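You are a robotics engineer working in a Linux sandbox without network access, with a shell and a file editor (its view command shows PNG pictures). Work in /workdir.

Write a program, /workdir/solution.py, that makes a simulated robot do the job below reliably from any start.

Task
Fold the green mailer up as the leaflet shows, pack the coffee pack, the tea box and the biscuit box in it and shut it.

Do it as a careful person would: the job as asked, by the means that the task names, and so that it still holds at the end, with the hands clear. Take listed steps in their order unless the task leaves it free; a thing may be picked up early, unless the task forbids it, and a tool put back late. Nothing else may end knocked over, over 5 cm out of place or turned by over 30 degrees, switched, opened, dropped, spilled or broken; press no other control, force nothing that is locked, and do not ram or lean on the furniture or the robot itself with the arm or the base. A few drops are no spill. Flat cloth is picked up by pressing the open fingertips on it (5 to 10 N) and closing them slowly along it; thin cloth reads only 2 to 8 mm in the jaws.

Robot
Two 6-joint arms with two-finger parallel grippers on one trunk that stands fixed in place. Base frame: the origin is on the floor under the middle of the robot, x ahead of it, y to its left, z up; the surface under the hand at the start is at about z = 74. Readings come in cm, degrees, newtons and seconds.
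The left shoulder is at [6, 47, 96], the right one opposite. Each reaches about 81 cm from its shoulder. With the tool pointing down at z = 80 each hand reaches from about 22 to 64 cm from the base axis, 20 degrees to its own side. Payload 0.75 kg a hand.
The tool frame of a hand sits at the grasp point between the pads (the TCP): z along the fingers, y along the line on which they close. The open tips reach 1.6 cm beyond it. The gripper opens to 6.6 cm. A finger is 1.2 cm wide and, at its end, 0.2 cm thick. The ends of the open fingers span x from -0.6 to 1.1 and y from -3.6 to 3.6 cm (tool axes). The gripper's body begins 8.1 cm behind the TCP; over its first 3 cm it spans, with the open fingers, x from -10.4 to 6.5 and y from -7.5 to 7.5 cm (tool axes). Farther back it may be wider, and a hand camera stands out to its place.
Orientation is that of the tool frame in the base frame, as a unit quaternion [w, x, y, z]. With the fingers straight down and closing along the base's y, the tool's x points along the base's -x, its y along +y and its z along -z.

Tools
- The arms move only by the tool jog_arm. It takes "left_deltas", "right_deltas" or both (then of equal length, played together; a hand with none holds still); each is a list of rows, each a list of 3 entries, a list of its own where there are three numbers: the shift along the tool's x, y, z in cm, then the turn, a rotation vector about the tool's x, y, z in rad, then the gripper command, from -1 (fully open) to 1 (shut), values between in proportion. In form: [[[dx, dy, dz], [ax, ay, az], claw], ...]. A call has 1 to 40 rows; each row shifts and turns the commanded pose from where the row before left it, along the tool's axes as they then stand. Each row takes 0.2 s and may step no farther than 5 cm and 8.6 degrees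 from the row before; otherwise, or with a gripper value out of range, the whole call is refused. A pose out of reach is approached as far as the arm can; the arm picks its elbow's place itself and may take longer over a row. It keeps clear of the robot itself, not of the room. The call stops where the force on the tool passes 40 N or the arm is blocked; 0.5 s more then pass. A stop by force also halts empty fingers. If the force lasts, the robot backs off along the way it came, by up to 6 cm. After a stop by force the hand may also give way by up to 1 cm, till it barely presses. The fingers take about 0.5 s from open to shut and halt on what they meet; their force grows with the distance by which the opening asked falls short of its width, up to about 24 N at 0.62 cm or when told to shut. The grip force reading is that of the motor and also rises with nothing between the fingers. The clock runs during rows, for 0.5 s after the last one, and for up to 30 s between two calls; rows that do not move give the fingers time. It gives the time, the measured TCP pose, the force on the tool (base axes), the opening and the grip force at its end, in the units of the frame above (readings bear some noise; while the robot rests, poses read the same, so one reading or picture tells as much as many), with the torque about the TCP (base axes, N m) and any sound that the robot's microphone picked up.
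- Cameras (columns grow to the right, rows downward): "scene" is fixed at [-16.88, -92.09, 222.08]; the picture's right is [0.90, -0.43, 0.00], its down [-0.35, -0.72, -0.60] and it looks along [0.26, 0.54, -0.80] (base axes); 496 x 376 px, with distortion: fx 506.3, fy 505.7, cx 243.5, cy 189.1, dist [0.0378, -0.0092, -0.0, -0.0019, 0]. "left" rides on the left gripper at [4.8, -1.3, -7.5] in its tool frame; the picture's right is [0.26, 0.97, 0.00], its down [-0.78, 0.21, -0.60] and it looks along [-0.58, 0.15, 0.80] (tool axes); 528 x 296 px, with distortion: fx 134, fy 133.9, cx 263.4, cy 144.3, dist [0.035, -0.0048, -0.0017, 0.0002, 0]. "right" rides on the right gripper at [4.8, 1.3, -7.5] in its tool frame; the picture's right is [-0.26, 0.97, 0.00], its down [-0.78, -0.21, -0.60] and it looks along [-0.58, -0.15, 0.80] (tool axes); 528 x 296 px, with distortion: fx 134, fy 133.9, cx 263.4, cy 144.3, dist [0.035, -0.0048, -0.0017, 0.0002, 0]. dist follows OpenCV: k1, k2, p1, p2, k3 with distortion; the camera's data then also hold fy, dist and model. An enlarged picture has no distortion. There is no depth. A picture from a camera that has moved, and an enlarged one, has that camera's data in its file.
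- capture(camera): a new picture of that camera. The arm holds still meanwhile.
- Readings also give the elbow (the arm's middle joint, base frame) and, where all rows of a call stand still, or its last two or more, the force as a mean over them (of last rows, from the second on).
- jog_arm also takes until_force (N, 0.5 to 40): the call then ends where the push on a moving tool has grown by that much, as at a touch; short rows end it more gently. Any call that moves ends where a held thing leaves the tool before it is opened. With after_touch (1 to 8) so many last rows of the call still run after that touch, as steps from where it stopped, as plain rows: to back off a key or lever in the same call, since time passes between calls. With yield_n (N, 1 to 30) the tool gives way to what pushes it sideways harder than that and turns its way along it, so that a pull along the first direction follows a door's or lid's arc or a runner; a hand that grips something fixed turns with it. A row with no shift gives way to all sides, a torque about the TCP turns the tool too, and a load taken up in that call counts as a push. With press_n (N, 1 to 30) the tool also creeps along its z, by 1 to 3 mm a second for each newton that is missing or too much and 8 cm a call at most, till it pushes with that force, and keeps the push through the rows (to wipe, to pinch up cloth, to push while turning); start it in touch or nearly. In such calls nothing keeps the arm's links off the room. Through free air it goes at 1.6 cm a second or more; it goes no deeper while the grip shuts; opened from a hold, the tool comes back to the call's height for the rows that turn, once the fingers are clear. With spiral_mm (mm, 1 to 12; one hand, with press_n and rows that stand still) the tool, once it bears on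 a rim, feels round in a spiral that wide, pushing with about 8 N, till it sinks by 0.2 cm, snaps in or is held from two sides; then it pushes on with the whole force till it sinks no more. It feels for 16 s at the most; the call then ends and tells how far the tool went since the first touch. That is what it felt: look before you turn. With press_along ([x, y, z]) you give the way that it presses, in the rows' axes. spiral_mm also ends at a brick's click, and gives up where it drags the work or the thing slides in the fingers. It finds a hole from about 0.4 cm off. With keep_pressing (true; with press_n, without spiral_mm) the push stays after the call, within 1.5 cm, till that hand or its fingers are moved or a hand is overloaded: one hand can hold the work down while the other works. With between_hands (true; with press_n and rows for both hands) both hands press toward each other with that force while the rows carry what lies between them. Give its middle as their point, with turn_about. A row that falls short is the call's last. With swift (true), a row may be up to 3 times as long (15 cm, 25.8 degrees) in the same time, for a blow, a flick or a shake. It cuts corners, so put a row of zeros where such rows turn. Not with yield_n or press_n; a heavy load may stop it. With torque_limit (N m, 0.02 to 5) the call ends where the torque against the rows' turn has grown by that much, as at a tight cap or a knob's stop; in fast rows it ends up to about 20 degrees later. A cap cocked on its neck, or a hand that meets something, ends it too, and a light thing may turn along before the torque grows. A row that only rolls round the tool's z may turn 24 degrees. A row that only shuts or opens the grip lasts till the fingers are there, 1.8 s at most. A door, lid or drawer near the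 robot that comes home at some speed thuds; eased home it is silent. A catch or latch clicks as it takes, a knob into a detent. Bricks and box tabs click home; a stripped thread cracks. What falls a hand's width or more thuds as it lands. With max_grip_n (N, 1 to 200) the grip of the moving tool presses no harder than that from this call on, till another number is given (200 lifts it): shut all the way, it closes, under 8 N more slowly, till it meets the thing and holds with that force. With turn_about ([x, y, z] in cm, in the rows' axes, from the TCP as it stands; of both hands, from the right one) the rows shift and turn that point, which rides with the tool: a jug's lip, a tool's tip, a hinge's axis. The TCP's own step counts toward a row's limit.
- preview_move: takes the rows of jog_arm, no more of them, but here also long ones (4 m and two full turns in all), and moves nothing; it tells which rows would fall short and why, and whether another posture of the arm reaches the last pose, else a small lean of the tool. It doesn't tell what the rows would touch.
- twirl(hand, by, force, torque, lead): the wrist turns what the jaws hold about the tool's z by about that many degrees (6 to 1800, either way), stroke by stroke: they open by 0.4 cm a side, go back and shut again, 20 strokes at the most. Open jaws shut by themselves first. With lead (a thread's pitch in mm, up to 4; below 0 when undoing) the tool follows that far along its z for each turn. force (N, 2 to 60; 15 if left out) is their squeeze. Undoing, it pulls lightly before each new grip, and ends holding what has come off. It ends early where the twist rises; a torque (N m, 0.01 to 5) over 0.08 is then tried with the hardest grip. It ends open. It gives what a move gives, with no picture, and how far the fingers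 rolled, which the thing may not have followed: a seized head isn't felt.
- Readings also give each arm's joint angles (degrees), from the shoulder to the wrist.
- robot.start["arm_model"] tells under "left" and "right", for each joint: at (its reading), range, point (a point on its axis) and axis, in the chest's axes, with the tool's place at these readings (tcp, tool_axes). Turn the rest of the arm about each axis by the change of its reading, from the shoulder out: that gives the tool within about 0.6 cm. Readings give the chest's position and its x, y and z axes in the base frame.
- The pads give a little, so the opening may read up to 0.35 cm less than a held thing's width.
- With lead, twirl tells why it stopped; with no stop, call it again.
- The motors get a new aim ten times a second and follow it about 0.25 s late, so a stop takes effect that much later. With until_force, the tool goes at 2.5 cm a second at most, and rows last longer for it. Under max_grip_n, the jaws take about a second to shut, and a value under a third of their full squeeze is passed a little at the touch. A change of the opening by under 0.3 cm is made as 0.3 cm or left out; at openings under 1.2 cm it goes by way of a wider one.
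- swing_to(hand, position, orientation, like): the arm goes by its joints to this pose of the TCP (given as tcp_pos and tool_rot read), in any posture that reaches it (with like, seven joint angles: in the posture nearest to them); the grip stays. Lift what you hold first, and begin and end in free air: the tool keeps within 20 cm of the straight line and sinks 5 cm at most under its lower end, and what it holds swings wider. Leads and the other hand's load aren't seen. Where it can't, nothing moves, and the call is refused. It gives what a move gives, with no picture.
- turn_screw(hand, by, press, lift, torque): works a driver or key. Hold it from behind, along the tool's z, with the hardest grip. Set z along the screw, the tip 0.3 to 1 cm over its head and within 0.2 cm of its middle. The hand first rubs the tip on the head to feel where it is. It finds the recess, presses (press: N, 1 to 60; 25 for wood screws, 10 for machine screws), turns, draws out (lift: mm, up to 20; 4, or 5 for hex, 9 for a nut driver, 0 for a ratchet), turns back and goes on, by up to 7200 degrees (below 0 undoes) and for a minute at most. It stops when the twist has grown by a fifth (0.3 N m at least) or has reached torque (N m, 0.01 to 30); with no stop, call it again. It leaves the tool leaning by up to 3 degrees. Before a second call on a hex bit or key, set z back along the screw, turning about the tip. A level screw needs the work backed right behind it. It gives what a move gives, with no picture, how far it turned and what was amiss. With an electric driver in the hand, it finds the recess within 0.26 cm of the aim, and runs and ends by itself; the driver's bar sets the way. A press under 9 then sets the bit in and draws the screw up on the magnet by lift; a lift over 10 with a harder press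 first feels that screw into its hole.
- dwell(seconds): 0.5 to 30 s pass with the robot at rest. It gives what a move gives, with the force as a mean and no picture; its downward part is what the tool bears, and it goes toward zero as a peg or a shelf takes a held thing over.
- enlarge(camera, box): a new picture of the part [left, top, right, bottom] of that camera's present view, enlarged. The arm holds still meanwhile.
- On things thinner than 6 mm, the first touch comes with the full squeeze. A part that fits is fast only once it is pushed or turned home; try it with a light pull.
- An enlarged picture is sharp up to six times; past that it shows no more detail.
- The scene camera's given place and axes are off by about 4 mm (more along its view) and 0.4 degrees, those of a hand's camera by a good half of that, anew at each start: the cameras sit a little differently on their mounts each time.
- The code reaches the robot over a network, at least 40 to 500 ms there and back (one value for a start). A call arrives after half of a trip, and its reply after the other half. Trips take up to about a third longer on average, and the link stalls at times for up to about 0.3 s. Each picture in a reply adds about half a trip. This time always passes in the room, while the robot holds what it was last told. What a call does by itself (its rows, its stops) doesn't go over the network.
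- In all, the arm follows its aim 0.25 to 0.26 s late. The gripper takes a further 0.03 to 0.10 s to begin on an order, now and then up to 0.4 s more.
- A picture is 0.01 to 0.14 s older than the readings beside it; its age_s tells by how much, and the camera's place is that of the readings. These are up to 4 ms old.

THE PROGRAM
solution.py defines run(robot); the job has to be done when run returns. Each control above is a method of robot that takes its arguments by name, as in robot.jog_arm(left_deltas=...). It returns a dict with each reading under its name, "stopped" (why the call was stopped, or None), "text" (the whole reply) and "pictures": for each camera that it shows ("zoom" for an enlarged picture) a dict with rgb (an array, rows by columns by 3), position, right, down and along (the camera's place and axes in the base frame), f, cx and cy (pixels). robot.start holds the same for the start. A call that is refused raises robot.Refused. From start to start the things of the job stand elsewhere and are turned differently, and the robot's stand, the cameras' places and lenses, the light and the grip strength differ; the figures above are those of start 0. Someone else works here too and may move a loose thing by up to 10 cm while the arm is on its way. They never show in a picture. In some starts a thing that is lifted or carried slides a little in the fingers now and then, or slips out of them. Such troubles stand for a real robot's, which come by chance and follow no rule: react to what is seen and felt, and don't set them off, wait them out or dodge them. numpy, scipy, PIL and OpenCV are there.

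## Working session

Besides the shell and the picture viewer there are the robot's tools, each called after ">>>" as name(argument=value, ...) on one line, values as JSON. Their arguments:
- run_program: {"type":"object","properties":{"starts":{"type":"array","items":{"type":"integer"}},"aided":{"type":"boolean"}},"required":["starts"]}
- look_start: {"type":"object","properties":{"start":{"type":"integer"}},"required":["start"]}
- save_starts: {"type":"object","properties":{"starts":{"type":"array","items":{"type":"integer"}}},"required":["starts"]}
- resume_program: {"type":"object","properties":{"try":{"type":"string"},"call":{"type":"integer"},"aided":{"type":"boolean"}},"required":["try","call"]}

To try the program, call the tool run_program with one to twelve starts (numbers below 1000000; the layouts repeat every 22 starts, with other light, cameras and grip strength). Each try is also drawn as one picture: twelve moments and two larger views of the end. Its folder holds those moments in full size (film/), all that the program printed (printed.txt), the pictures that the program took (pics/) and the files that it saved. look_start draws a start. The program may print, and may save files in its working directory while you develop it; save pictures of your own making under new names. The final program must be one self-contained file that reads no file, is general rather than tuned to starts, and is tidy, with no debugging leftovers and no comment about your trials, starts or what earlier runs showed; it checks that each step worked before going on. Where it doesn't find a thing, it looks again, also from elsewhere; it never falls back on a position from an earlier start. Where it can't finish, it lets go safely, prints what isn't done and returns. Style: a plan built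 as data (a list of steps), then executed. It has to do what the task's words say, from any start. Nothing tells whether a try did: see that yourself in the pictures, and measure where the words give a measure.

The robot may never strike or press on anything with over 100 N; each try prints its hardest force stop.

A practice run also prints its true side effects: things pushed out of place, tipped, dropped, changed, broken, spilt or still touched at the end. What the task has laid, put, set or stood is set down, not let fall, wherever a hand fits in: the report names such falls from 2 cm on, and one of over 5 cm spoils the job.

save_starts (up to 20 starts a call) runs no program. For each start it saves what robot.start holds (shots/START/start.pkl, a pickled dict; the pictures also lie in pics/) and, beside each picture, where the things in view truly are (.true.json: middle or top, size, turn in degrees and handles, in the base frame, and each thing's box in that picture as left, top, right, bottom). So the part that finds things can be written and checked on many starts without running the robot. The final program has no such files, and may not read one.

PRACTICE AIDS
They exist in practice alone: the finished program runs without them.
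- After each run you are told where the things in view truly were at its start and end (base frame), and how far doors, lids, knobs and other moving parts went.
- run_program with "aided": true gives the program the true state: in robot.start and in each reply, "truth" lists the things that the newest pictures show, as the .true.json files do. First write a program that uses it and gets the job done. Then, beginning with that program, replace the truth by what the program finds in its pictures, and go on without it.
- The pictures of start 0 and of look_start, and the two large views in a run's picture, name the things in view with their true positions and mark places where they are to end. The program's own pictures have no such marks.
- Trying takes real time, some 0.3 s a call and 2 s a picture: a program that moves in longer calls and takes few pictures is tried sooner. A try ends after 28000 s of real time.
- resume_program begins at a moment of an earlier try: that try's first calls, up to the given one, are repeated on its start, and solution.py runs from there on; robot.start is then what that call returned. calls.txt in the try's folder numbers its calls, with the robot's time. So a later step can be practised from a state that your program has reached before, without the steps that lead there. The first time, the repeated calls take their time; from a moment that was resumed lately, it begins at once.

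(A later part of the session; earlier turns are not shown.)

View /workdir/v/a.png

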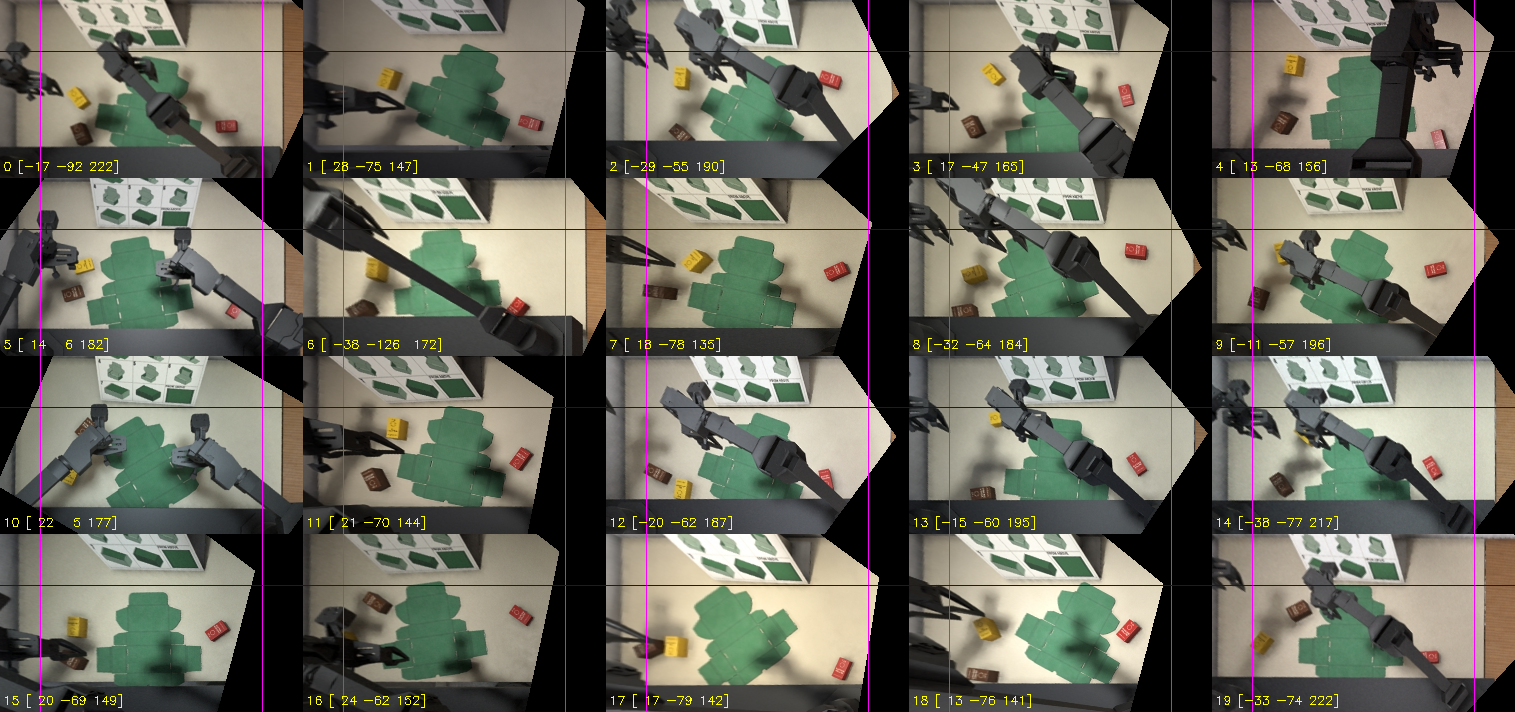

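```bash
cd /workdir && ls && ls src old/v1 && wc -l src/*.py lib.py && cat src/a_core.py
```

```text
__pycache__
e.py
e_bw.py
env.py
fr3.py
last.sh
lib.py
mk.sh
mont.py
o1.txt
o2.txt
old
pics
plan.py
runs
shots
show.sh
solution.py
src
start0
t1.py
t2.py
v
viz.py
old/v1:
a_core.py
b_box.py
c_see.py
d_skill.py
dev.py
env.py
lib.py
mk.sh
plan.py
viz.py

src:
a_core.py
b_box.py
c_see.py
d_skill.py
dev.py
  379 src/a_core.py
  161 src/b_box.py
  206 src/c_see.py
   18 src/d_skill.py
   66 src/dev.py
  476 lib.py
 1306 total
"""Folds a roll-end mailer from its flat blank, packs three goods in it and shuts it.

Lengths are in cm and angles in degrees. The box frame has its origin on the table under the
middle of the mailer's floor: u runs toward the lid, v to the left, w up.
"""
import re
from collections import namedtuple
from itertools import product

import cv2
import numpy as np
from scipy.ndimage import map_coordinates
from scipy.optimize import least_squares
from scipy.spatial import ConvexHull
from scipy.spatial.distance import cdist
from scipy.spatial.transform import Rotation

TABLE = 74.0
HANDS = ('left', 'right')
SIDE = {'left': 1, 'right': -1}
OTHER = {'left': 'right', 'right': 'left'}
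OPEN, SHUT = -1.0, 1.0
X, Y, Z = np.eye(3)


class Trouble(Exception):
    """A step did not go as planned."""


# ---------------------------------------------------------------- geometry

def vec(*a):
    return np.array(a, float)


def unit(v):
    return np.asarray(v, float) / np.linalg.norm(v)


def cos(deg):
    return np.cos(np.radians(deg))


def sin(deg):
    return np.sin(np.radians(deg))


def turn(axis, deg):
    """Matrix of a turn about an axis."""
    return cv2.Rodrigues(unit(axis) * np.radians(deg))[0]


def turn_by(degs):
    """Matrix of a rotation vector given in degrees."""
    return cv2.Rodrigues(np.radians(np.asarray(degs, float)))[0]


def rotvec(R):
    return Rotation.from_matrix(R).as_rotvec()


def lean(toward, deg, spin=0.0):
    """Fingers down, the wrist leaning by deg toward an azimuth, then rolled by spin.

    With no spin the jaws close level and the hand's camera is on the lower side."""
    d = vec(cos(toward), sin(toward), 0)
    z = -d * sin(deg) - Z * cos(deg)
    x = d * cos(deg) - Z * sin(deg)
    return np.column_stack([x, np.cross(z, x), z]) @ turn(Z, spin)


DOWN = lean(180, 0)


def tilt(toward_u, toward_v, roll=0.0):
    """Fingers down, rolled about the upright, then with the wrist leaning toward u and v.

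    With no roll the jaws close along v and the hand's camera is on the side of -u."""
    return turn_by([-toward_v, toward_u, 0]) @ turn(Z, roll) @ DOWN


def mirrored(hand, R):
    """Tool axes given for the left hand, for either hand."""
    m = np.diag([1.0, SIDE[hand], 1.0])
    return m @ R @ m


# push is the force, in newtons and base axes, that the fingertips are to exert on what they touch.
Pose = namedtuple('Pose', 'p R grip push', defaults=[np.zeros(3)])


def backed(pose, by):
    """The pose drawn back along the fingers."""
    return pose._replace(p=pose.p - by * pose.R[:, 2], push=np.zeros(3))


def shifted(pose, by):
    return pose._replace(p=pose.p + by, push=np.zeros(3))


def jaw_gap(grip):
    return 3.3 * (1 - grip)


def fingertip(grip=SHUT, finger=0):
    return vec(0.2, finger * (jaw_gap(grip) / 2 + 0.1), 1.6)


def grip_for(gap):
    return float(np.clip(1 - gap / 3.3, OPEN, SHUT))


# ---------------------------------------------------------------- arms

class Arm:
    """Kinematics of one arm, with the errors that part its true pose from its readings."""

    UPPER, FORE, HAND, CRANK = 30.59, 30.0, 20.0, 11.31
    LOW = vec(-170, -100, 5, -170, -100, -172)
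    HIGH = vec(170, 68, 172, 170, 122, 172)
    TOOL = np.array([[0, 0, 1.0], [0, 1, 0], [-1, 0, 0]])
    GIVE = vec(0.38, 0.2, 0.2, 0.45, 0.3, 0.8)  # degrees for one N m
    # Spread of the errors: joint zeros, stand's tilt, stand's place, camera's turn, camera's place.
    SPREAD = vec(1, 1.2, 1.2, 3, 2.5, 2.5, .3, .3, .3, .3, .15, .25, .25, .25, .22, .15, .25)

    def __init__(self, name):
        self.name = name
        self.mirror = np.diag([1.0, -SIDE[name], 1.0])
        self.shoulder = vec(6, 47 * SIDE[name], 96)
        self.errors = np.zeros(17)
        self.lag = Lag()

    def links(self, q):
        """Elbow, wrist, tool place and tool axes for joint angles."""
        rise, dip = 90 - q[1] - self.CRANK, q[1] + q[2] - 90
        out = vec(cos(q[0]), sin(q[0]), 0)
        elbow = self.UPPER * (out * cos(rise) + Z * sin(rise))
        wrist = elbow + self.FORE * (out * cos(dip) - Z * sin(dip))
        R = turn(Z, q[0]) @ turn(Y, dip) @ turn(X, q[3]) @ turn(Y, q[4]) @ turn(X, q[5]) @ self.TOOL
        m, s = self.mirror, self.shoulder
        return s + m @ elbow, s + m @ wrist, s + m @ (wrist + self.HAND * R[:, 2]), m @ R @ m

    def read_pose(self, q):
        return self.links(q)[2:]

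    def true_pose(self, q, errors=None):
        e = self.errors if errors is None else errors
        p, R = self.read_pose(q + e[:6])
        tilt = turn_by([e[6], e[7], 0])
        return self.shoulder + tilt @ (p - self.shoulder) + e[8:11], tilt @ R

    def joints_for(self, p, R, near=None, bend=0):
        """The readings at which the tool truly has this pose; None if there are none."""
        e, m = self.errors, self.mirror
        tilt = turn_by([e[6], e[7], 0]).T
        R = m @ tilt @ R @ m
        d = m @ tilt @ (p - e[8:11] - self.shoulder) - self.HAND * R[:, 2]
        reach, far = np.hypot(d[0], d[1]), np.linalg.norm(d)
        if far > self.UPPER + self.FORE - 0.1:
            return None
        swing = np.degrees(np.arctan2(d[1], d[0]))
        rise = np.degrees(np.arctan2(d[2], reach)
                          + np.arccos((self.UPPER ** 2 + far ** 2 - self.FORE ** 2) / (2 * self.UPPER * far)))
        dip = np.degrees(np.arctan2(self.UPPER * sin(rise) - d[2], reach - self.UPPER * cos(rise)))
        M = (turn(Z, swing) @ turn(Y, dip)).T @ R @ self.TOOL.T
        a, b, c = np.degrees([np.arctan2(M[1, 0], -M[2, 0]), np.arccos(np.clip(M[0, 0], -1, 1)),
                              np.arctan2(M[0, 1], M[0, 2])])
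        wrists = [vec(a, b, c), vec(a % 360 - 180, -b, c % 360 - 180)]
        if bend:
            wrist = wrists[bend < 0]
        elif near is None:
            wrist = min(wrists, key=lambda w: abs(w[0]))
        else:
            wrists = [w + 360 * np.round((near[3:] - w) / 360) for w in wrists]
            wrist = min(wrists, key=lambda w: np.abs(w - near[3:]).sum())
        shoulder = 90 - rise - self.CRANK
        q = np.r_[swing, shoulder, dip + 90 - shoulder, wrist] - e[:6]
        return q if (q > self.LOW).all() and (q < self.HIGH).all() else None

    def strain(self, q, push):
        """How far the joints' aim must lie beyond q for the fingertips to exert a force."""
        if not push.any():
            return np.zeros(6)
        work = [push @ (p + R @ fingertip()) for p, R in map(self.read_pose, [q, *(q + 0.01 * np.eye(6))])]
        return self.GIVE * (np.array(work[1:]) - work[0]) / np.radians(0.01) / 100

    def load(self, q):
        """Rough share of its full weight that each joint bears."""
        dip = q[1] + q[2] - 90
        hand = self.mirror @ self.links(q)[3][:, 2]
        out, across = vec(cos(q[0]), sin(q[0]), 0), vec(-sin(q[0]), cos(q[0]), 0)
        elbow = 0.75 * cos(dip) + 0.25 * hand @ out
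        return vec(0, 0.55 * sin(q[1] + self.CRANK) + 0.5 * elbow, elbow,
                   hand @ across * cos(dip), hand @ out * cos(q[3]), 0)


class Lag:
    """How far each joint comes to rest off its aim, by its load and the way it last went."""

    GUESS = np.array([[0, 0, -.15, 0], [.1, .5, -.5, -.5], [0, 0, -.45, 0],
                      [0, 0, -.2, 0], [0, 0, -.2, 0], [0, 0, -.3, 0]])
    TRUST = vec(0.3, 0.15, 0.5, 0.5)

    def __init__(self):
        self.weight = np.tile(np.diag(self.TRUST), (6, 1, 1))
        self.moment = self.GUESS * self.TRUST
        self.gain = self.GUESS.copy()

    @staticmethod
    def terms(load, way):
        return np.column_stack([np.ones(6), load, way, way * load])

    def expect(self, load, way):
        return (self.terms(load, way) * self.gain).sum(1)

    def learn(self, load, way, found):
        t = self.terms(load, way)
        self.weight += t[:, :, None] * t[:, None, :]
        self.moment += t * found[:, None]
        self.gain = np.linalg.solve(self.weight, self.moment[:, :, None])[:, :, 0]


class Rig:
    """Moves the hands along true paths, making up for the arms' errors and friction."""

    ROWS = 40

    def __init__(self, robot):
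        self.robot = robot
        self.arms = {h: Arm(h) for h in HANDS}
        self.now = robot.start
        self.aim, self.goal, self.push, self.way, self.turned_at = {}, {}, {}, {}, {}
        self.grip = {h: OPEN for h in HANDS}
        self.astray = set()
        self.clicks = 0
        for h in HANDS:
            self.adopt(h)

    def call(self, name, **args):
        try:
            reply = getattr(self.robot, name)(**args)
        except self.robot.Refused as refusal:
            raise Trouble(f'{name} was refused: {refusal}') from None
        if 'left_joint angles' in reply:
            self.now = reply
        self.clicks += sum(line.count('click') for line in reply['text'].splitlines() if line.startswith('heard'))
        return reply

    def wait(self, seconds):
        self.call('dwell', seconds=seconds)

    def joints(self, hand):
        return np.delete(np.array(self.now[hand + '_joint angles'], float), 2)

    def pose(self, hand):
        """Where the tool truly is."""
        return Pose(*self.arms[hand].true_pose(self.joints(hand)), self.grip[hand])

    def tip(self, hand, finger=0):
        pose = self.pose(hand)
        return pose.p + pose.R @ fingertip(pose.grip, finger)

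    def target(self, hand):
        """Where the tool was last sent."""
        return Pose(*self.arms[hand].true_pose(self.goal[hand]), self.grip[hand])

    def gap(self, hand):
        return self.now[hand + '_grip_width']

    def adopt(self, hand):
        """Takes the pose that is read, less its sag, as the pose that is commanded."""
        arm, q = self.arms[hand], self.joints(hand)
        self.aim[hand], self.goal[hand] = arm.read_pose(q - 0.8 * arm.lag.expect(arm.load(q), np.zeros(6))), q
        self.push[hand], self.way[hand], self.turned_at[hand] = np.zeros(3), np.zeros(6), q
        self.astray.add(hand)

    def swing(self, hand, q):
        """Sends an arm through free air by an absolute command, so that its aim is known exactly."""
        p, R = self.arms[hand].read_pose(q)
        reply = self.call('swing_to', hand=hand, position=p.tolist(), like=np.insert(q, 2, 0).tolist(),
                          orientation=np.roll(Rotation.from_matrix(R).as_quat(), 1).tolist())
        self.adopt(hand)
        if reply['stopped']:
            raise Trouble(f"the {hand} arm was stopped: {reply['stopped']}")
        self.aim[hand], self.goal[hand] = (p, R), q
        self.astray.discard(hand)

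    def solve(self, hand, pose, near=None, bend=0):
        q = self.arms[hand].joints_for(pose.p, pose.R, near, bend)
        if q is None:
            raise Trouble(f'the {hand} hand cannot reach {np.round(pose.p)}')
        return q

    def line(self, hand, q0, end, count):
        """Joint angles at so many even steps of the straight way to a pose."""
        p0, R0 = self.arms[hand].true_pose(q0)
        spin, qs = np.degrees(rotvec(R0.T @ end.R)), [q0]
        for t in np.linspace(0, 1, count + 1)[1:]:
            qs.append(self.solve(hand, Pose(p0 + (end.p - p0) * t, R0 @ turn_by(spin * t), end.grip), qs[-1]))
        return qs

    def rows_for(self, hand, qs, step, turn_step):
        """How many rows a way needs that is given by evenly spaced joint angles."""
        poses = [self.arms[hand].read_pose(q) for q in qs]
        return (len(qs) - 1) * max(max(np.linalg.norm(p1 - p) / step,
                                       np.degrees(np.linalg.norm(rotvec(R.T @ R1))) / turn_step,
                                       np.abs(q1 - q).max() / 12)
                                   for (p, R), (p1, R1), q, q1 in zip(poses, poses[1:], qs, qs[1:]))

    def move(self, paths, step=3.0, turn_step=6.0, rest=0, **options):
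        """Takes each hand through its poses in straight lines, the hands keeping pace."""
        paths = {h: [w] if isinstance(w, Pose) else list(w) for h, w in paths.items()}
        tracks = {h: [(self.goal[h], self.grip[h], self.push[h])] for h in paths}
        for i in range(max(map(len, paths.values()))):
            ends = {h: w[min(i, len(w) - 1)] for h, w in paths.items()}
            count = max(max(self.rows_for(h, self.line(h, tracks[h][-1][0], end, 6), step, turn_step),
                            np.linalg.norm(end.push - tracks[h][-1][2]) / 4, 1) for h, end in ends.items())
            count = int(np.ceil(count - 1e-3))
            for h, end in ends.items():
                q0, _, push0 = tracks[h][-1]
                pushes = np.linspace(push0, end.push, count + 1)
                tracks[h] += [(q, end.grip, push) for q, push in zip(self.line(h, q0, end, count), pushes)][1:]
        self.play({h: t[1:] + t[-1:] * rest for h, t in tracks.items()}, **options)

    def steer(self, routes, grips):
        """Takes each arm evenly through its sets of joint angles."""
        tracks = {h: [self.goal[h]] for h in routes}
        for i in range(max(map(len, routes.values()))):
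            ends = {h: r[min(i, len(r) - 1)] for h, r in routes.items()}
            count = max(self.rows_for(h, np.linspace(tracks[h][-1], q, 13), 3.5, 7.0) for h, q in ends.items())
            for h, q in ends.items():
                tracks[h] += list(np.linspace(tracks[h][-1], q, int(count) + 2)[1:])
        self.play({h: [(q, grips[h], np.zeros(3)) for q in t[1:] + t[-1:]] for h, t in tracks.items()})

    def row(self, hand, goal, grip, push):
        """The row that takes a hand's joints on to their goal."""
        arm = self.arms[hand]
        q = goal + arm.strain(goal, push)
        went = q - self.turned_at[hand]
        moved = np.abs(went) > 0.1
        self.way[hand] = np.where(moved, np.sign(went), self.way[hand])
        self.turned_at[hand] = q - np.clip(went, -0.1, 0.1)
        p0, R0 = self.aim[hand]
        p, R = arm.read_pose(q - arm.lag.expect(arm.load(q), self.way[hand]))
        shift, spin = R0.T @ (p - p0), rotvec(R0.T @ R)
        shift *= min(1, 4.95 / (np.linalg.norm(shift) + 1e-9))
        spin *= min(1, np.radians(8.5) / (np.linalg.norm(spin) + 1e-9))
        self.aim[hand] = p0 + R0 @ shift, R0 @ turn_by(np.degrees(spin))
        self.goal[hand], self.grip[hand], self.push[hand] = goal, grip, push
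        return [shift.tolist(), spin.tolist(), float(grip)]

    def play(self, tracks, carrying=False, **options):
        """Sends the tracks as rows.

        Card that slips off a fingertip does not end them, and a push that comes out too hard is eased."""
        length, first, stops, ease = len(next(iter(tracks.values()))), 0, 0, 1.0
        while first < length:
            rows = {h + '_deltas': [self.row(h, q, grip, ease * push) for q, grip, push in t[first:first + self.ROWS]]
                    for h, t in tracks.items()}
            stopped = self.call('jog_arm', **rows, **options)['stopped']
            if not stopped:
                first += self.ROWS
                continue
            row, stops = re.search(r'row (\d+)', stopped), stops + 1
            first = min(first + (int(row[1]) - 1 if row else 0), length - 1)
            for h in HANDS:
                self.grip[h] = tracks.setdefault(h, [(self.goal[h], self.grip[h], self.push[h])] * length)[first][1]
                self.adopt(h)
            hardest = max(np.linalg.norm(t[first][2]) for h, t in tracks.items() if OTHER[h] + ' hand)' not in stopped)
            if 'force on the tool' in stopped and ease * hardest > 15:
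                ease *= 0.7
            elif 'left the tool' not in stopped or carrying or stops > 8:
                raise Trouble(f'an arm was stopped: {stopped}')

    def learn(self, hand):
        """Notes how far a hand at rest in free air is off its aim."""
        arm, goal = self.arms[hand], self.goal[hand]
        load, way = arm.load(goal), self.way[hand]
        arm.lag.learn(load, way, self.joints(hand) - goal + arm.lag.expect(load, way))
```

```bash
cd /workdir && cat src/b_box.py
```

```text
# ---------------------------------------------------------------- the mailer

CARD = 0.3
Panel = namedtuple('Panel', 'parent pivot axis outline')


def blank_panels():
    """The panels of the flat blank, each with the crease on which it hangs."""
    def both(half):
        return np.array(half + [(u, -v) for u, v in half[::-1]])

    notch = [(-12.45 + 1.07 * cos(a), 1.07 * sin(a)) for a in (15, 45, 70, 90)]
    corner = [(27.75 + 2.3 * sin(a), 6.45 + 2.3 * cos(a)) for a in (0, 22, 45, 68, 90)]
    ear = np.array([(6.45, 10.02), (6.47, 15.33), (6.87, 15.7), (10.65, 15.7), (11.95, 13.2), (12.13, 10.02)])
    wing = np.array([(12.65, 9.25), (12.82, 10.08), (13.25, 10.92), (14.02, 11.92), (14.8, 12.58),
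                     (16.12, 13.58), (17.7, 14.55), (21.87, 14.55), (23.72, 9.25)])
    outer = np.array([(-6.28, 10.3), (-6.28, 16.65), (6.28, 16.65), (6.28, 10.3)])
    top = np.array([(-5.85, 16.65), (-5.83, 17.32), (5.83, 17.32), (5.85, 16.65)])
    inner = np.array([(-5.83, 17.32), (-5.58, 23.42), (5.58, 23.42), (5.83, 17.32)])
    panels = {
        'floor': Panel(None, None, None, both([(-6.15, 10.3), (6.15, 10.3)])),
        'front wall': Panel('floor', (-6.15, 0), Y, both(notch + [(-12.45, 10.02), (-6.15, 10.02)])),
        'back wall': Panel('floor', (6.15, 0), -Y, both([(6.15, 10.02), (12.45, 10.02)])),
        'lid': Panel('back wall', (12.45, 0), -Y, both([(12.45, 9.25), (24.42, 9.25)])),
        'flap': Panel('lid', (24.42, 0), -Y, both([(24.42, 8.75)] + corner)),
    }
    for side, s in SIDE.items():
        panels[side + ' front ear'] = Panel('front wall', (0, s * 10.0), s * X, ear * (-1, s))
        panels[side + ' back ear'] = Panel('back wall', (0, s * 10.0), s * X, ear * (1, s))
        panels[side + ' wing'] = Panel('lid', (0, s * 9.18), s * X, wing * (1, s))
        panels[side + ' outer wall'] = Panel('floor', (0, s * 10.32), s * X, outer * (1, s))
        panels[side + ' wall top'] = Panel(side + ' outer wall', (0, s * 16.62), s * X, top * (1, s))
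        panels[side + ' inner wall'] = Panel(side + ' wall top', (0, s * 17.32), s * X, inner * (1, s))
    return panels


PANELS = blank_panels()


HULLS = {name: ConvexHull(panel.outline).equations for name, panel in PANELS.items()}


class Thing:
    """Something that lies at a place: x, y and the turn of its u axis."""

    def __init__(self, place, height=TABLE):
        self.place = np.array(place, float)
        self.origin, self.R = vec(place[0], place[1], height), turn(Z, place[2])

    def point(self, *uvw):
        return self.origin + self.R @ vec(*uvw)

    def local(self, p):
        return (p - self.origin) @ self.R

    def pose(self, uvw, R, grip=SHUT, finger=0, push=(0, 0, 0)):
        """The tool pose that puts a fingertip at a point; point, axes and push in the thing's frame.

        finger is 1 or -1 for the finger on that side of the tool's y, 0 for the middle."""
        R = self.R @ R
        return Pose(self.point(*uvw) - R @ fingertip(grip, finger), R, grip, self.R @ vec(*push))

    def on_the_way(self, place, count):
        """The thing at so many even steps of its way to a place."""
        return [self.at(p) for p in np.linspace(self.place, place, count + 1)[1:]]


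class Mailer(Thing):
    """Where the mailer lies and how far each of its creases is folded."""

    def __init__(self, place, folds=None):
        super().__init__(place)
        self.folds = {**dict.fromkeys(PANELS, 0.0), **(folds or {})}
        self.frames = {'floor': (self.R, self.origin)}
        for name, panel in list(PANELS.items())[1:]:
            R, pivot = turn(panel.axis, self.folds[name]), vec(*panel.pivot, CARD / 2)
            R0, t0 = self.frames[panel.parent]
            self.frames[name] = R0 @ R, t0 + R0 @ (pivot - R @ pivot)

    def at(self, place):
        return Mailer(place, self.folds)

    def but(self, folds):
        return Mailer(self.place, {**self.folds, **folds})

    def spot(self, panel, u, v, inward=0.0):
        """Where a point of the flat blank has got to, in the box frame."""
        R, t = self.frames[panel]
        return self.local(t + R @ vec(u, v, CARD / 2 + inward))

    def axes(self, panel):
        """How a panel has turned, in the box frame."""
        return self.R.T @ self.frames[panel][0]

    def faces(self):
        return [t + PANELS[name].outline @ R[:, :2].T + R[:, 2] * CARD / 2 for name, (R, t) in self.frames.items()]

    def distance(self, points):
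        """How far each point is from the nearest panel."""
        nearest = np.inf
        for name, (R, t) in self.frames.items():
            p, hull = (points - t) @ R, HULLS[name]
            beside = np.maximum((p[:, :2] @ hull[:, :2].T + hull[:, 2]).max(1), 0)
            nearest = np.minimum(nearest, np.hypot(beside, p[:, 2] - CARD / 2))
        return nearest


SIZES = {'tea box': (8.5, 5.0, 3.0), 'biscuit box': (9.0, 4.8, 2.6), 'coffee pack': (8.8, 5.2, 3.2)}


class Good(Thing):
    """One of the goods, with its length along u; base is the height of its bottom over the table."""

    def __init__(self, name, place, base=0.0, size=None):
        super().__init__(place, TABLE + base)
        self.name, self.base, self.size = name, base, vec(*(SIZES[name] if size is None else size))

    def at(self, place, base=None):
        return Good(self.name, place, self.base if base is None else base, self.size)

    def corners(self):
        return self.origin + (np.array(list(product((-0.5, 0.5), (-0.5, 0.5), (0, 1)))) * self.size) @ self.R.T

    def faces(self):
        return [self.corners()]

    def distance(self, points):
        beyond = np.abs(self.local(points) - Z * self.size / 2) - self.size / 2
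        return np.linalg.norm(np.maximum(beyond, 0), axis=1)


# ---------------------------------------------------------------- room to move

def hand_points(grip):
    """Points on the hull of a hand, in its tool frame."""
    half = jaw_gap(grip) / 2
    finger = [(0.2, 0.1, 1.6), *product((-1.3, 1.2), (0, 1.3), [-1]), *product((-2.3, 1.6), (0, 2.6), [-3.5]),
              *product((-2.9, 2.6), (0, 2.6), [-6])]
    return np.array([(x, s * (half + y), z) for x, y, z in finger for s in (1, -1)]
                    + list(product((-1.8, 1.8), np.linspace(-7.5, 7.5, 7), (-8.1, -10.3)))
                    + list(product((4, 6.5), (-2.5, 0, 2.5), (-7.3, -9.7)))
                    + list(product((-11.4, -8.5, -5.5), (-2.2, 2.2), (-8.4, -12)))
                    + list(product((-2.6, 2.6), (-2.6, 2.6), (-13, -16, -19, -22))))


def arm_points(arm, q, grip):
    """Points on the hull of a hand and its forearm, in the base frame."""
    p, R = arm.true_pose(q)
    elbow, wrist = arm.links(q + arm.errors[:6])[:2]
    forearm = np.linspace(wrist, elbow, 8)[:, None] + 3.2 * np.vstack([np.eye(3), -np.eye(3)])
    return np.vstack([p + hand_points(grip) @ R.T, forearm.reshape(-1, 3)])


def room_distance(points):
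    """How far each point is from the table, the robot's base plate, the leaflet and the side wall."""
    x, y, z = points.T
    plate = np.hypot(np.maximum(x - 17.2, 0), np.maximum(z - 84.2, 0))
    leaflet = 0.83 * (62 + 0.68 * (z - TABLE) - x)
    return np.minimum.reduce([z - TABLE, plate, leaflet, 60 - y])
```

```bash
cd /workdir && cat src/c_see.py; echo -------; cat src/d_skill.py; echo -------; cat src/dev.py; cat mk.sh; cat show.sh; cat env.py
```

```text
# ---------------------------------------------------------------- pictures

class View:
    """A picture with the place and axes (right, down, along) of its camera."""

    def __init__(self, picture, arm=None, q=None):
        self.rgb = np.asarray(picture['rgb'], np.float32)
        self.focus = vec(picture['f'], picture.get('fy', picture['f']))
        self.centre = vec(picture['cx'], picture['cy'])
        self.dist = np.zeros(5) if picture.get('dist') is None else np.array(picture['dist'], float)
        self.given = (np.array(picture['position'], float),
                      np.column_stack([picture[k] for k in ('right', 'down', 'along')]).astype(float))
        self.arm, self.q = arm, q
        self.camera = self.given
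        if arm:
            p, R = arm.read_pose(q)
            self.mount = R.T @ (self.given[0] - p), R.T @ self.given[1]
            self.camera = self.on_hand(arm.errors)

    def on_hand(self, errors):
        """The camera's true place and axes, for given errors of the arm that bears it."""
        p, R = self.arm.true_pose(self.q, errors)
        return p + R @ (self.mount[0] + errors[14:17]), R @ turn_by(errors[11:14]) @ self.mount[1]

    def nudged(self, by):
        return self.camera[0] + by[:3], turn_by(by[3:]) @ self.camera[1]

    def project(self, points, camera=None):
        origin, axes = camera or self.camera
        d = (points - origin) @ axes
        depth = np.maximum(d[..., 2], 1e-3)
        x, y = d[..., 0] / depth, d[..., 1] / depth
        k1, k2, p1, p2, k3 = self.dist
        r2 = np.minimum(x * x + y * y, 6.0)
        s = 1 + r2 * (k1 + r2 * (k2 + r2 * k3))
        bent = np.stack([x * s + 2 * p1 * x * y + p2 * (r2 + 2 * x * x),
                         y * s + p1 * (r2 + 2 * y * y) + 2 * p2 * x * y], -1)
        return bent * self.focus + self.centre

    def colours(self, pixels):
        """Colours at pixel positions; black outside the picture."""
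        at = [pixels[..., 1], pixels[..., 0]]
        return np.stack([map_coordinates(self.rgb[..., c], at, order=1) for c in range(3)], -1)


def is_green(rgb):
    return rgb[..., 1] - np.maximum(rgb[..., 0], rgb[..., 2]) > 0.11 * (rgb[..., 1] + 12)


def panel_edges(spacing=0.5):
    """Points along the panels' outlines: panel number, place and outward direction in the blank."""
    samples = []
    for i, panel in enumerate(PANELS.values()):
        middle = panel.outline.mean(0)
        for a, b in zip(panel.outline, np.roll(panel.outline, -1, 0)):
            out = unit([b[1] - a[1], a[0] - b[0]])
            out *= np.sign(out @ (a - middle))
            count = max(1, int(np.linalg.norm(b - a) / spacing))
            samples += [(i, *(a + (b - a) * t), *out) for t in (np.arange(count) + 0.5) / count]
    samples = np.array(samples)
    flat = np.zeros((len(samples), 1))
    return samples[:, 0].astype(int), np.hstack([samples[:, 1:3], flat]), np.hstack([samples[:, 3:], flat])


EDGE_PANEL, EDGE_AT, EDGE_OUT = panel_edges()
HULLS = [ConvexHull(panel.outline).equations for panel in PANELS.values()]
Match = namedtuple('Match', 'panel at pixel normal')


def placed(frames, panel, at):
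    """Points of the flat blank, carried along by their panels."""
    turns, shifts = map(np.array, zip(*frames.values()))
    return np.einsum('nij,nj->ni', turns[panel], at) + shifts[panel]


def first_hit(frames, origin, rays):
    """Along each ray, the number of the first panel that it meets (-1: none) and how far it is."""
    which, far = np.full(len(rays), -1), np.full(len(rays), np.inf)
    for i, ((R, t), hull) in enumerate(zip(frames.values(), HULLS)):
        o, d = (origin - t) @ R, rays @ R
        s = (CARD / 2 - o[2]) / np.where(np.abs(d[:, 2]) < 1e-9, 1e-9, d[:, 2])
        meets = ((o[:2] + s[:, None] * d[:, :2]) @ hull[:, :2].T + hull[:, 2]).max(1) < 0.1
        meets &= (s > 0) & (s < far)
        which[meets], far[meets] = i, s[meets]
    return which, far


def silhouette(view, mailer, camera):
    """The edge points that stand out against the room: panel, place, pixel and outward normal."""
    frames, origin = mailer.frames(), camera[0]
    middle = EDGE_AT + Z * CARD / 2
    points = placed(frames, EDGE_PANEL, middle)
    out, along, up = (placed(frames, EDGE_PANEL, middle + d) - points for d in (EDGE_OUT, np.cross(EDGE_OUT, Z), Z))
    rays = points - origin
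    far = np.linalg.norm(rays, axis=1, keepdims=True)
    beside = np.cross(along, rays)
    beside *= np.sign((beside * out).sum(1, keepdims=True)) / np.linalg.norm(beside, axis=1, keepdims=True)
    free = rays @ camera[1][:, 2] > 0.4 * far[:, 0]
    for gap in (0.25, 0.25 + 2.5 * far / view.focus[0]):
        free &= first_hit(frames, origin, rays + beside * gap)[0] < 0
    face = np.sign((beside * up).sum(1, keepdims=True)) * CARD / 2
    points, at = (points + face * up)[free], (middle + face * Z)[free]
    pixel = view.project(points, camera)
    run = view.project(points + 0.05 * along[free], camera) - pixel
    normal = run[:, ::-1] * (1, -1) / (np.linalg.norm(run, axis=1, keepdims=True) + 1e-9)
    normal *= np.sign(((view.project(points + 0.05 * beside[free], camera) - pixel) * normal).sum(1, keepdims=True))
    return Match(EDGE_PANEL[free], at, pixel, normal)


def match_edges(view, mailer, reach, camera=None):
    """Finds where the green ends within so many pixels of the mailer's silhouette."""
    guess = silhouette(view, mailer, camera or view.camera)
    steps = np.arange(-reach - 3, reach + 3.01, 0.5)
    colours = view.colours(guess.pixel[:, None] + steps[None, :, None] * guess.normal[:, None])
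    found, offsets = [], []
    for i, (g, c) in enumerate(zip(is_green(colours), colours)):
        ends = [k for k in np.flatnonzero(g[:-1] & ~g[1:]) if 6 <= k < len(g) - 7
                and g[k - 5:k].all() and not g[k + 2:k + 7].any() and c[k + 6].sum() > 1.25 * c[k - 5].sum()]
        if ends:
            k = min(ends, key=lambda k: abs(steps[k]))
            rise = c[k + 6] - c[k - 5]
            share = np.clip((c[k - 5:k + 7] - c[k - 5]) @ rise / (rise @ rise), 0, 1)
            found.append(i)
            offsets.append(steps[k + 6] - 0.5 * (share.sum() - 0.5))
    panel, at, pixel, normal = (a[np.array(found, int)] for a in guess)
    return Match(panel, at, pixel + normal * np.reshape(offsets, (-1, 1)), normal)


def misfit(view, frames, match, camera=None):
    return ((view.project(placed(frames, match.panel, match.at), camera) - match.pixel) * match.normal).sum(1)


def tamed(errors, scale):
    """Errors with the weight of the large ones cut down."""
    return np.sign(errors) * scale * np.sqrt(np.log1p((errors / scale) ** 2))


def find_blank(views):
    """Searches the table for the flat blank; gives it with the share of it that shows green."""
    cell = 0.5
    xs, ys = np.arange(-20, 100, cell), np.arange(-65, 65, cell)
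    grid = np.stack(np.meshgrid(xs, ys, [TABLE + CARD], indexing='ij'), -1)[:, :, 0]
    evidence = np.zeros(grid.shape[:2], np.float32)
    for view in views:
        rgb = view.colours(view.project(grid))
        evidence += np.where(is_green(rgb), 1.0, np.where(rgb.sum(-1) > 330, -1.0, 0.0))
    evidence, best = np.clip(evidence, -1, 1), (-np.inf, None)
    for yaw in range(-180, 180, 3):
        shape = np.zeros((129, 129), np.float32)
        for panel in PANELS.values():
            cells = panel.outline @ turn(Z, yaw)[:2, :2].T / cell + 64
            cv2.fillPoly(shape, [np.round(cells[:, ::-1]).astype(np.int32)], 1.0)
        area = shape.sum()
        shape -= 0.6 * (cv2.dilate(shape, np.ones((9, 9))) - shape)
        score = cv2.matchTemplate(evidence, shape, cv2.TM_CCORR) / area
        i, j = np.unravel_index(score.argmax(), score.shape)
        if score[i, j] > best[0]:
            best = score[i, j], Mailer(xs[i + 64], ys[j + 64], yaw)
    return best[1], best[0]


def calibrate(arms, views, mailer):
    """Fits both arms' errors and the blank's place to pictures of the flat blank."""
    def unpack(x):
        return Mailer(*x[:3]), {h: x[3 + 17 * i:20 + 17 * i] for i, h in enumerate(HANDS)}

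    def residuals(x):
        m, errors = unpack(x)
        frames = m.frames()
        edges = [misfit(v, frames, match, v.on_hand(errors[v.arm.name])) for v, match in zip(views, matches)]
        return np.concatenate([tamed(0.5 * np.concatenate(edges), scale), (x[:3] - mailer.place) / 3] + [errors[h] / Arm.SPREAD for h in HANDS])

    x = np.concatenate([mailer.place] + [arms[h].errors for h in HANDS])
    for reach, scale in ((18, 3.0), (12, 1.5), (6, 0.7), (3, 0.4), (2, 0.3)):
        m, errors = unpack(x)
        matches = [match_edges(v, m, reach, v.on_hand(errors[v.arm.name])) for v in views]
        x = least_squares(residuals, x, method='lm', max_nfev=8 * len(x), xtol=1e-4, ftol=1e-4).x
    m, errors = unpack(x)
    for h in HANDS:
        arms[h].errors = errors[h]
    for v in views:
        v.camera = v.on_hand(v.arm.errors)
    return m, [misfit(v, m.frames(), match) for v, match in zip(views, matches)]


def fit_mailer(views, mailer, loose=None, spread=(1.0, 1.0, 3.0), reaches=(12, 7, 4, 2)):
    """Fits the mailer's place, and the folds named in loose (name: spread), to pictures."""
    loose = loose or {}
    start = np.r_[mailer.place, [mailer.folds[n] for n in loose]]
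    spread = np.r_[spread, list(loose.values())]

    def unpack(x):
        return Mailer(*x[:3], {**mailer.folds, **dict(zip(loose, x[3:]))})

    def residuals(x):
        frames = unpack(x).frames()
        edges = np.concatenate([misfit(v, frames, match) for v, match in zip(views, matches)])
        return np.r_[tamed(0.5 * edges, reach / 6), (x - start) / spread]

    x = start
    for reach in reaches:
        matches = [match_edges(v, unpack(x), reach) for v in views]
        x = least_squares(residuals, x, method='lm', xtol=1e-4, ftol=1e-4).x
    return unpack(x)
-------


# ---------------------------------------------------------------- skills

DOWN = lean(180, 0)
SURVEY = [(44, 19, 100, 29, 30, -18), (31, 10, 120, 60, 35, 15), (46, 33, 73, 37, 45, -74),
          (23, 26, 95, 55, 51, -115), (55, 40, 48, 3, 80, -78), (45, 9, 114, 0, 50, 20),
          (58, 32, 73, 4, 67, 10), (44, 24, 91, 10, 36, 86), (62, 20, 104, -35, 32, 115)]


def mirrored(hand, R):
    """Tool axes given for the left hand, for either hand."""
    m = np.diag([1.0, SIDE[hand], 1.0])
    return m @ R @ m


def parked(hand, grip=SHUT):
    return Pose(vec(25, 42 * SIDE[hand], 108), DOWN, grip)
-------


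import pickle, os, builtins, traceback, time
np.set_printoptions(precision=2,suppress=True,linewidth=200)
_log=open('log.txt','w')
def print(*a):
    _log.write(' '.join(str(v) for v in a)+'\n'); _log.flush()
ABBR={'green mailer '+k:k for k in PANELS}
for _s in HANDS: ABBR[f'green mailer {_s} lid wing']=_s+' wing'
ABBR['green mailer tuck flap']='flap'
def short(n): return ''.join(w[0] for w in n.split()).upper() if ' ' in n else n.upper()
class Dev(Rig):
    def __init__(s,robot):
        s.n=0; s.truth={}; s.seen=[]; s.npic=0; Rig.__init__(s,robot); s.note(robot.start)
    def note(s,r):
        if r.get('truth'):
            s.seen=[t['name'] for t in r['truth']]
            for t in r['truth']: s.truth[t['name']]=t
    def call(s,name,**a):
        r=Rig.call(s,name,**a); s.n+=1; s.note(r)
        if 0: REC.append({h:(s.joints(h),s.goal[h],s.way[h],s.arms[h].lag.expect(s.arms[h].load(s.goal[h]),s.way[h]),r[h+'_ft_force'],r[h+'_torque']) for h in HANDS})
        extra=[l for l in r['text'].split('\n') if not l.startswith(('time:','left_','right_','chest','stop')) and 'joints allow' not in l]
        if r.get('stopped'): print('  STOP',s.n,r['stopped'][:90])
        if extra and name in('jog_arm','swing_to','dwell'): print('  TEXT',s.n,extra)
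        return r
    def mark(s,name,**more):
        d={k:v for k,v in s.__dict__.items() if k not in('robot','now','arms')}
        d['arms']={h:(a.errors,a.lag.__dict__) for h,a in s.arms.items()}; d['more']=more
        pickle.dump(d,open(f'state_{name}.pkl','wb')); print(f'MARK {name} call {s.n}')
    def load(s,path):
        d=pickle.load(open(path,'rb'))
        for h,(e,l) in d.pop('arms').items(): s.arms[h].errors=e; s.arms[h].lag.__dict__.update(l)
        s.__dict__.update(d); return d['more']
    def cap(s,c='scene'):
        r=s.call('capture',camera=c); p=r['pictures'][c]
        v=View(p) if c=='scene' else View(p,s.arms[c],s.joints(c))
        if c=='scene': s.scene={k:w for k,w in p.items() if k!='rgb'}
        return v
    def zoom(s,P,rad):
        v=View({**s.scene,'rgb':np.zeros((2,2,3))}); q=v.project(np.asarray(P,float)); w=rad*v.focus[0]/np.linalg.norm(P-v.camera[0])
        b=[max(0,q[0]-w*1.32),max(0,q[1]-w),min(496,q[0]+w*1.32),min(376,q[1]+w)]
        return View(s.call('enlarge',camera='scene',box=[int(v) for v in b])['pictures']['zoom'])
    def see(s,m,cams=HANDS,tag=''):
        V=[]
        for c in cams: V.append(s.cap(c)); s.angles(tag+c[0])
        m=fit_mailer(V,m.but(s.folds())); print('    place',m.place)
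        pickle.dump(([(v.rgb.astype(np.uint8),{k:w for k,w in v.__dict__.items() if k not in('rgb','arm')}) for v in V],m.place,m.folds),open(f'see_{s.n}.pkl','wb'))
        return m
    def folds(s): return {ABBR[n]:t['now'] for n,t in s.truth.items() if 'now' in t and n in ABBR}
    def angles(s,tag=''):
        o=''
        for n in s.seen:
            t=s.truth[n]
            if 'now' in t and abs(t['now']-s.__dict__.setdefault('said',{}).get(n,0))>0.9: o+=f" {short(ABBR.get(n,n))}={t['now']:.0f}"; s.said[n]=t['now']
            elif n=='green mailer': o=f" M={t['centre'][:2]} {t['yaw']+90:.0f}"+(f" TILT={t['tilt']}" if t['tilt'] else '')+o
        print('   ',tag,o)
    def true_box(s):
        t=s.truth['green mailer']; return Mailer(*(vec(*t['centre'][:2],t['yaw']+90)+s.__dict__.get('off',vec(.25,-.45,-.3))),s.folds())
    def st(s,m,h,finger=0,tag=''):
        a,b=s.pose(h),s.target(h); o=fingertip(a.grip,finger)
        print(f"{tag} #{s.n} {h[0]} tip={m.local(a.p+a.R@o)} goal={m.local(b.p+b.R@o)} F={(s.force(h)@m.R).round(0)} w={s.gap(h)}")
REC=[]
def run(robot):
    try: main(Dev(robot))
    except Exception: print(traceback.format_exc()[-900:])
    pickle.dump(REC,open('rec.pkl','wb'))
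#!/bin/bash
cd /workdir; cat src/a_core.py src/b_box.py src/c_see.py src/d_skill.py src/dev.py "$@" > solution.py; python3 -m py_compile solution.py
#!/bin/bash
# usage: show.sh cols scale lastN
cd $(/workdir/last.sh); pwd; cut -c1-200 log.txt; tail -5 printed.txt | cut -c1-300; cd pics; python3 /workdir/mont.py ${1:-3} ${2:-1} $(ls *.png | grep -v ^000 | tail -n ${3:-9})
import sys
exec(''.join(open('/workdir/src/'+f).read() for f in ('a_core.py','b_box.py','c_see.py','d_skill.py','dev.py')).replace("_log=open('log.txt','w')","_log=sys.stdout"))
from PIL import Image
```

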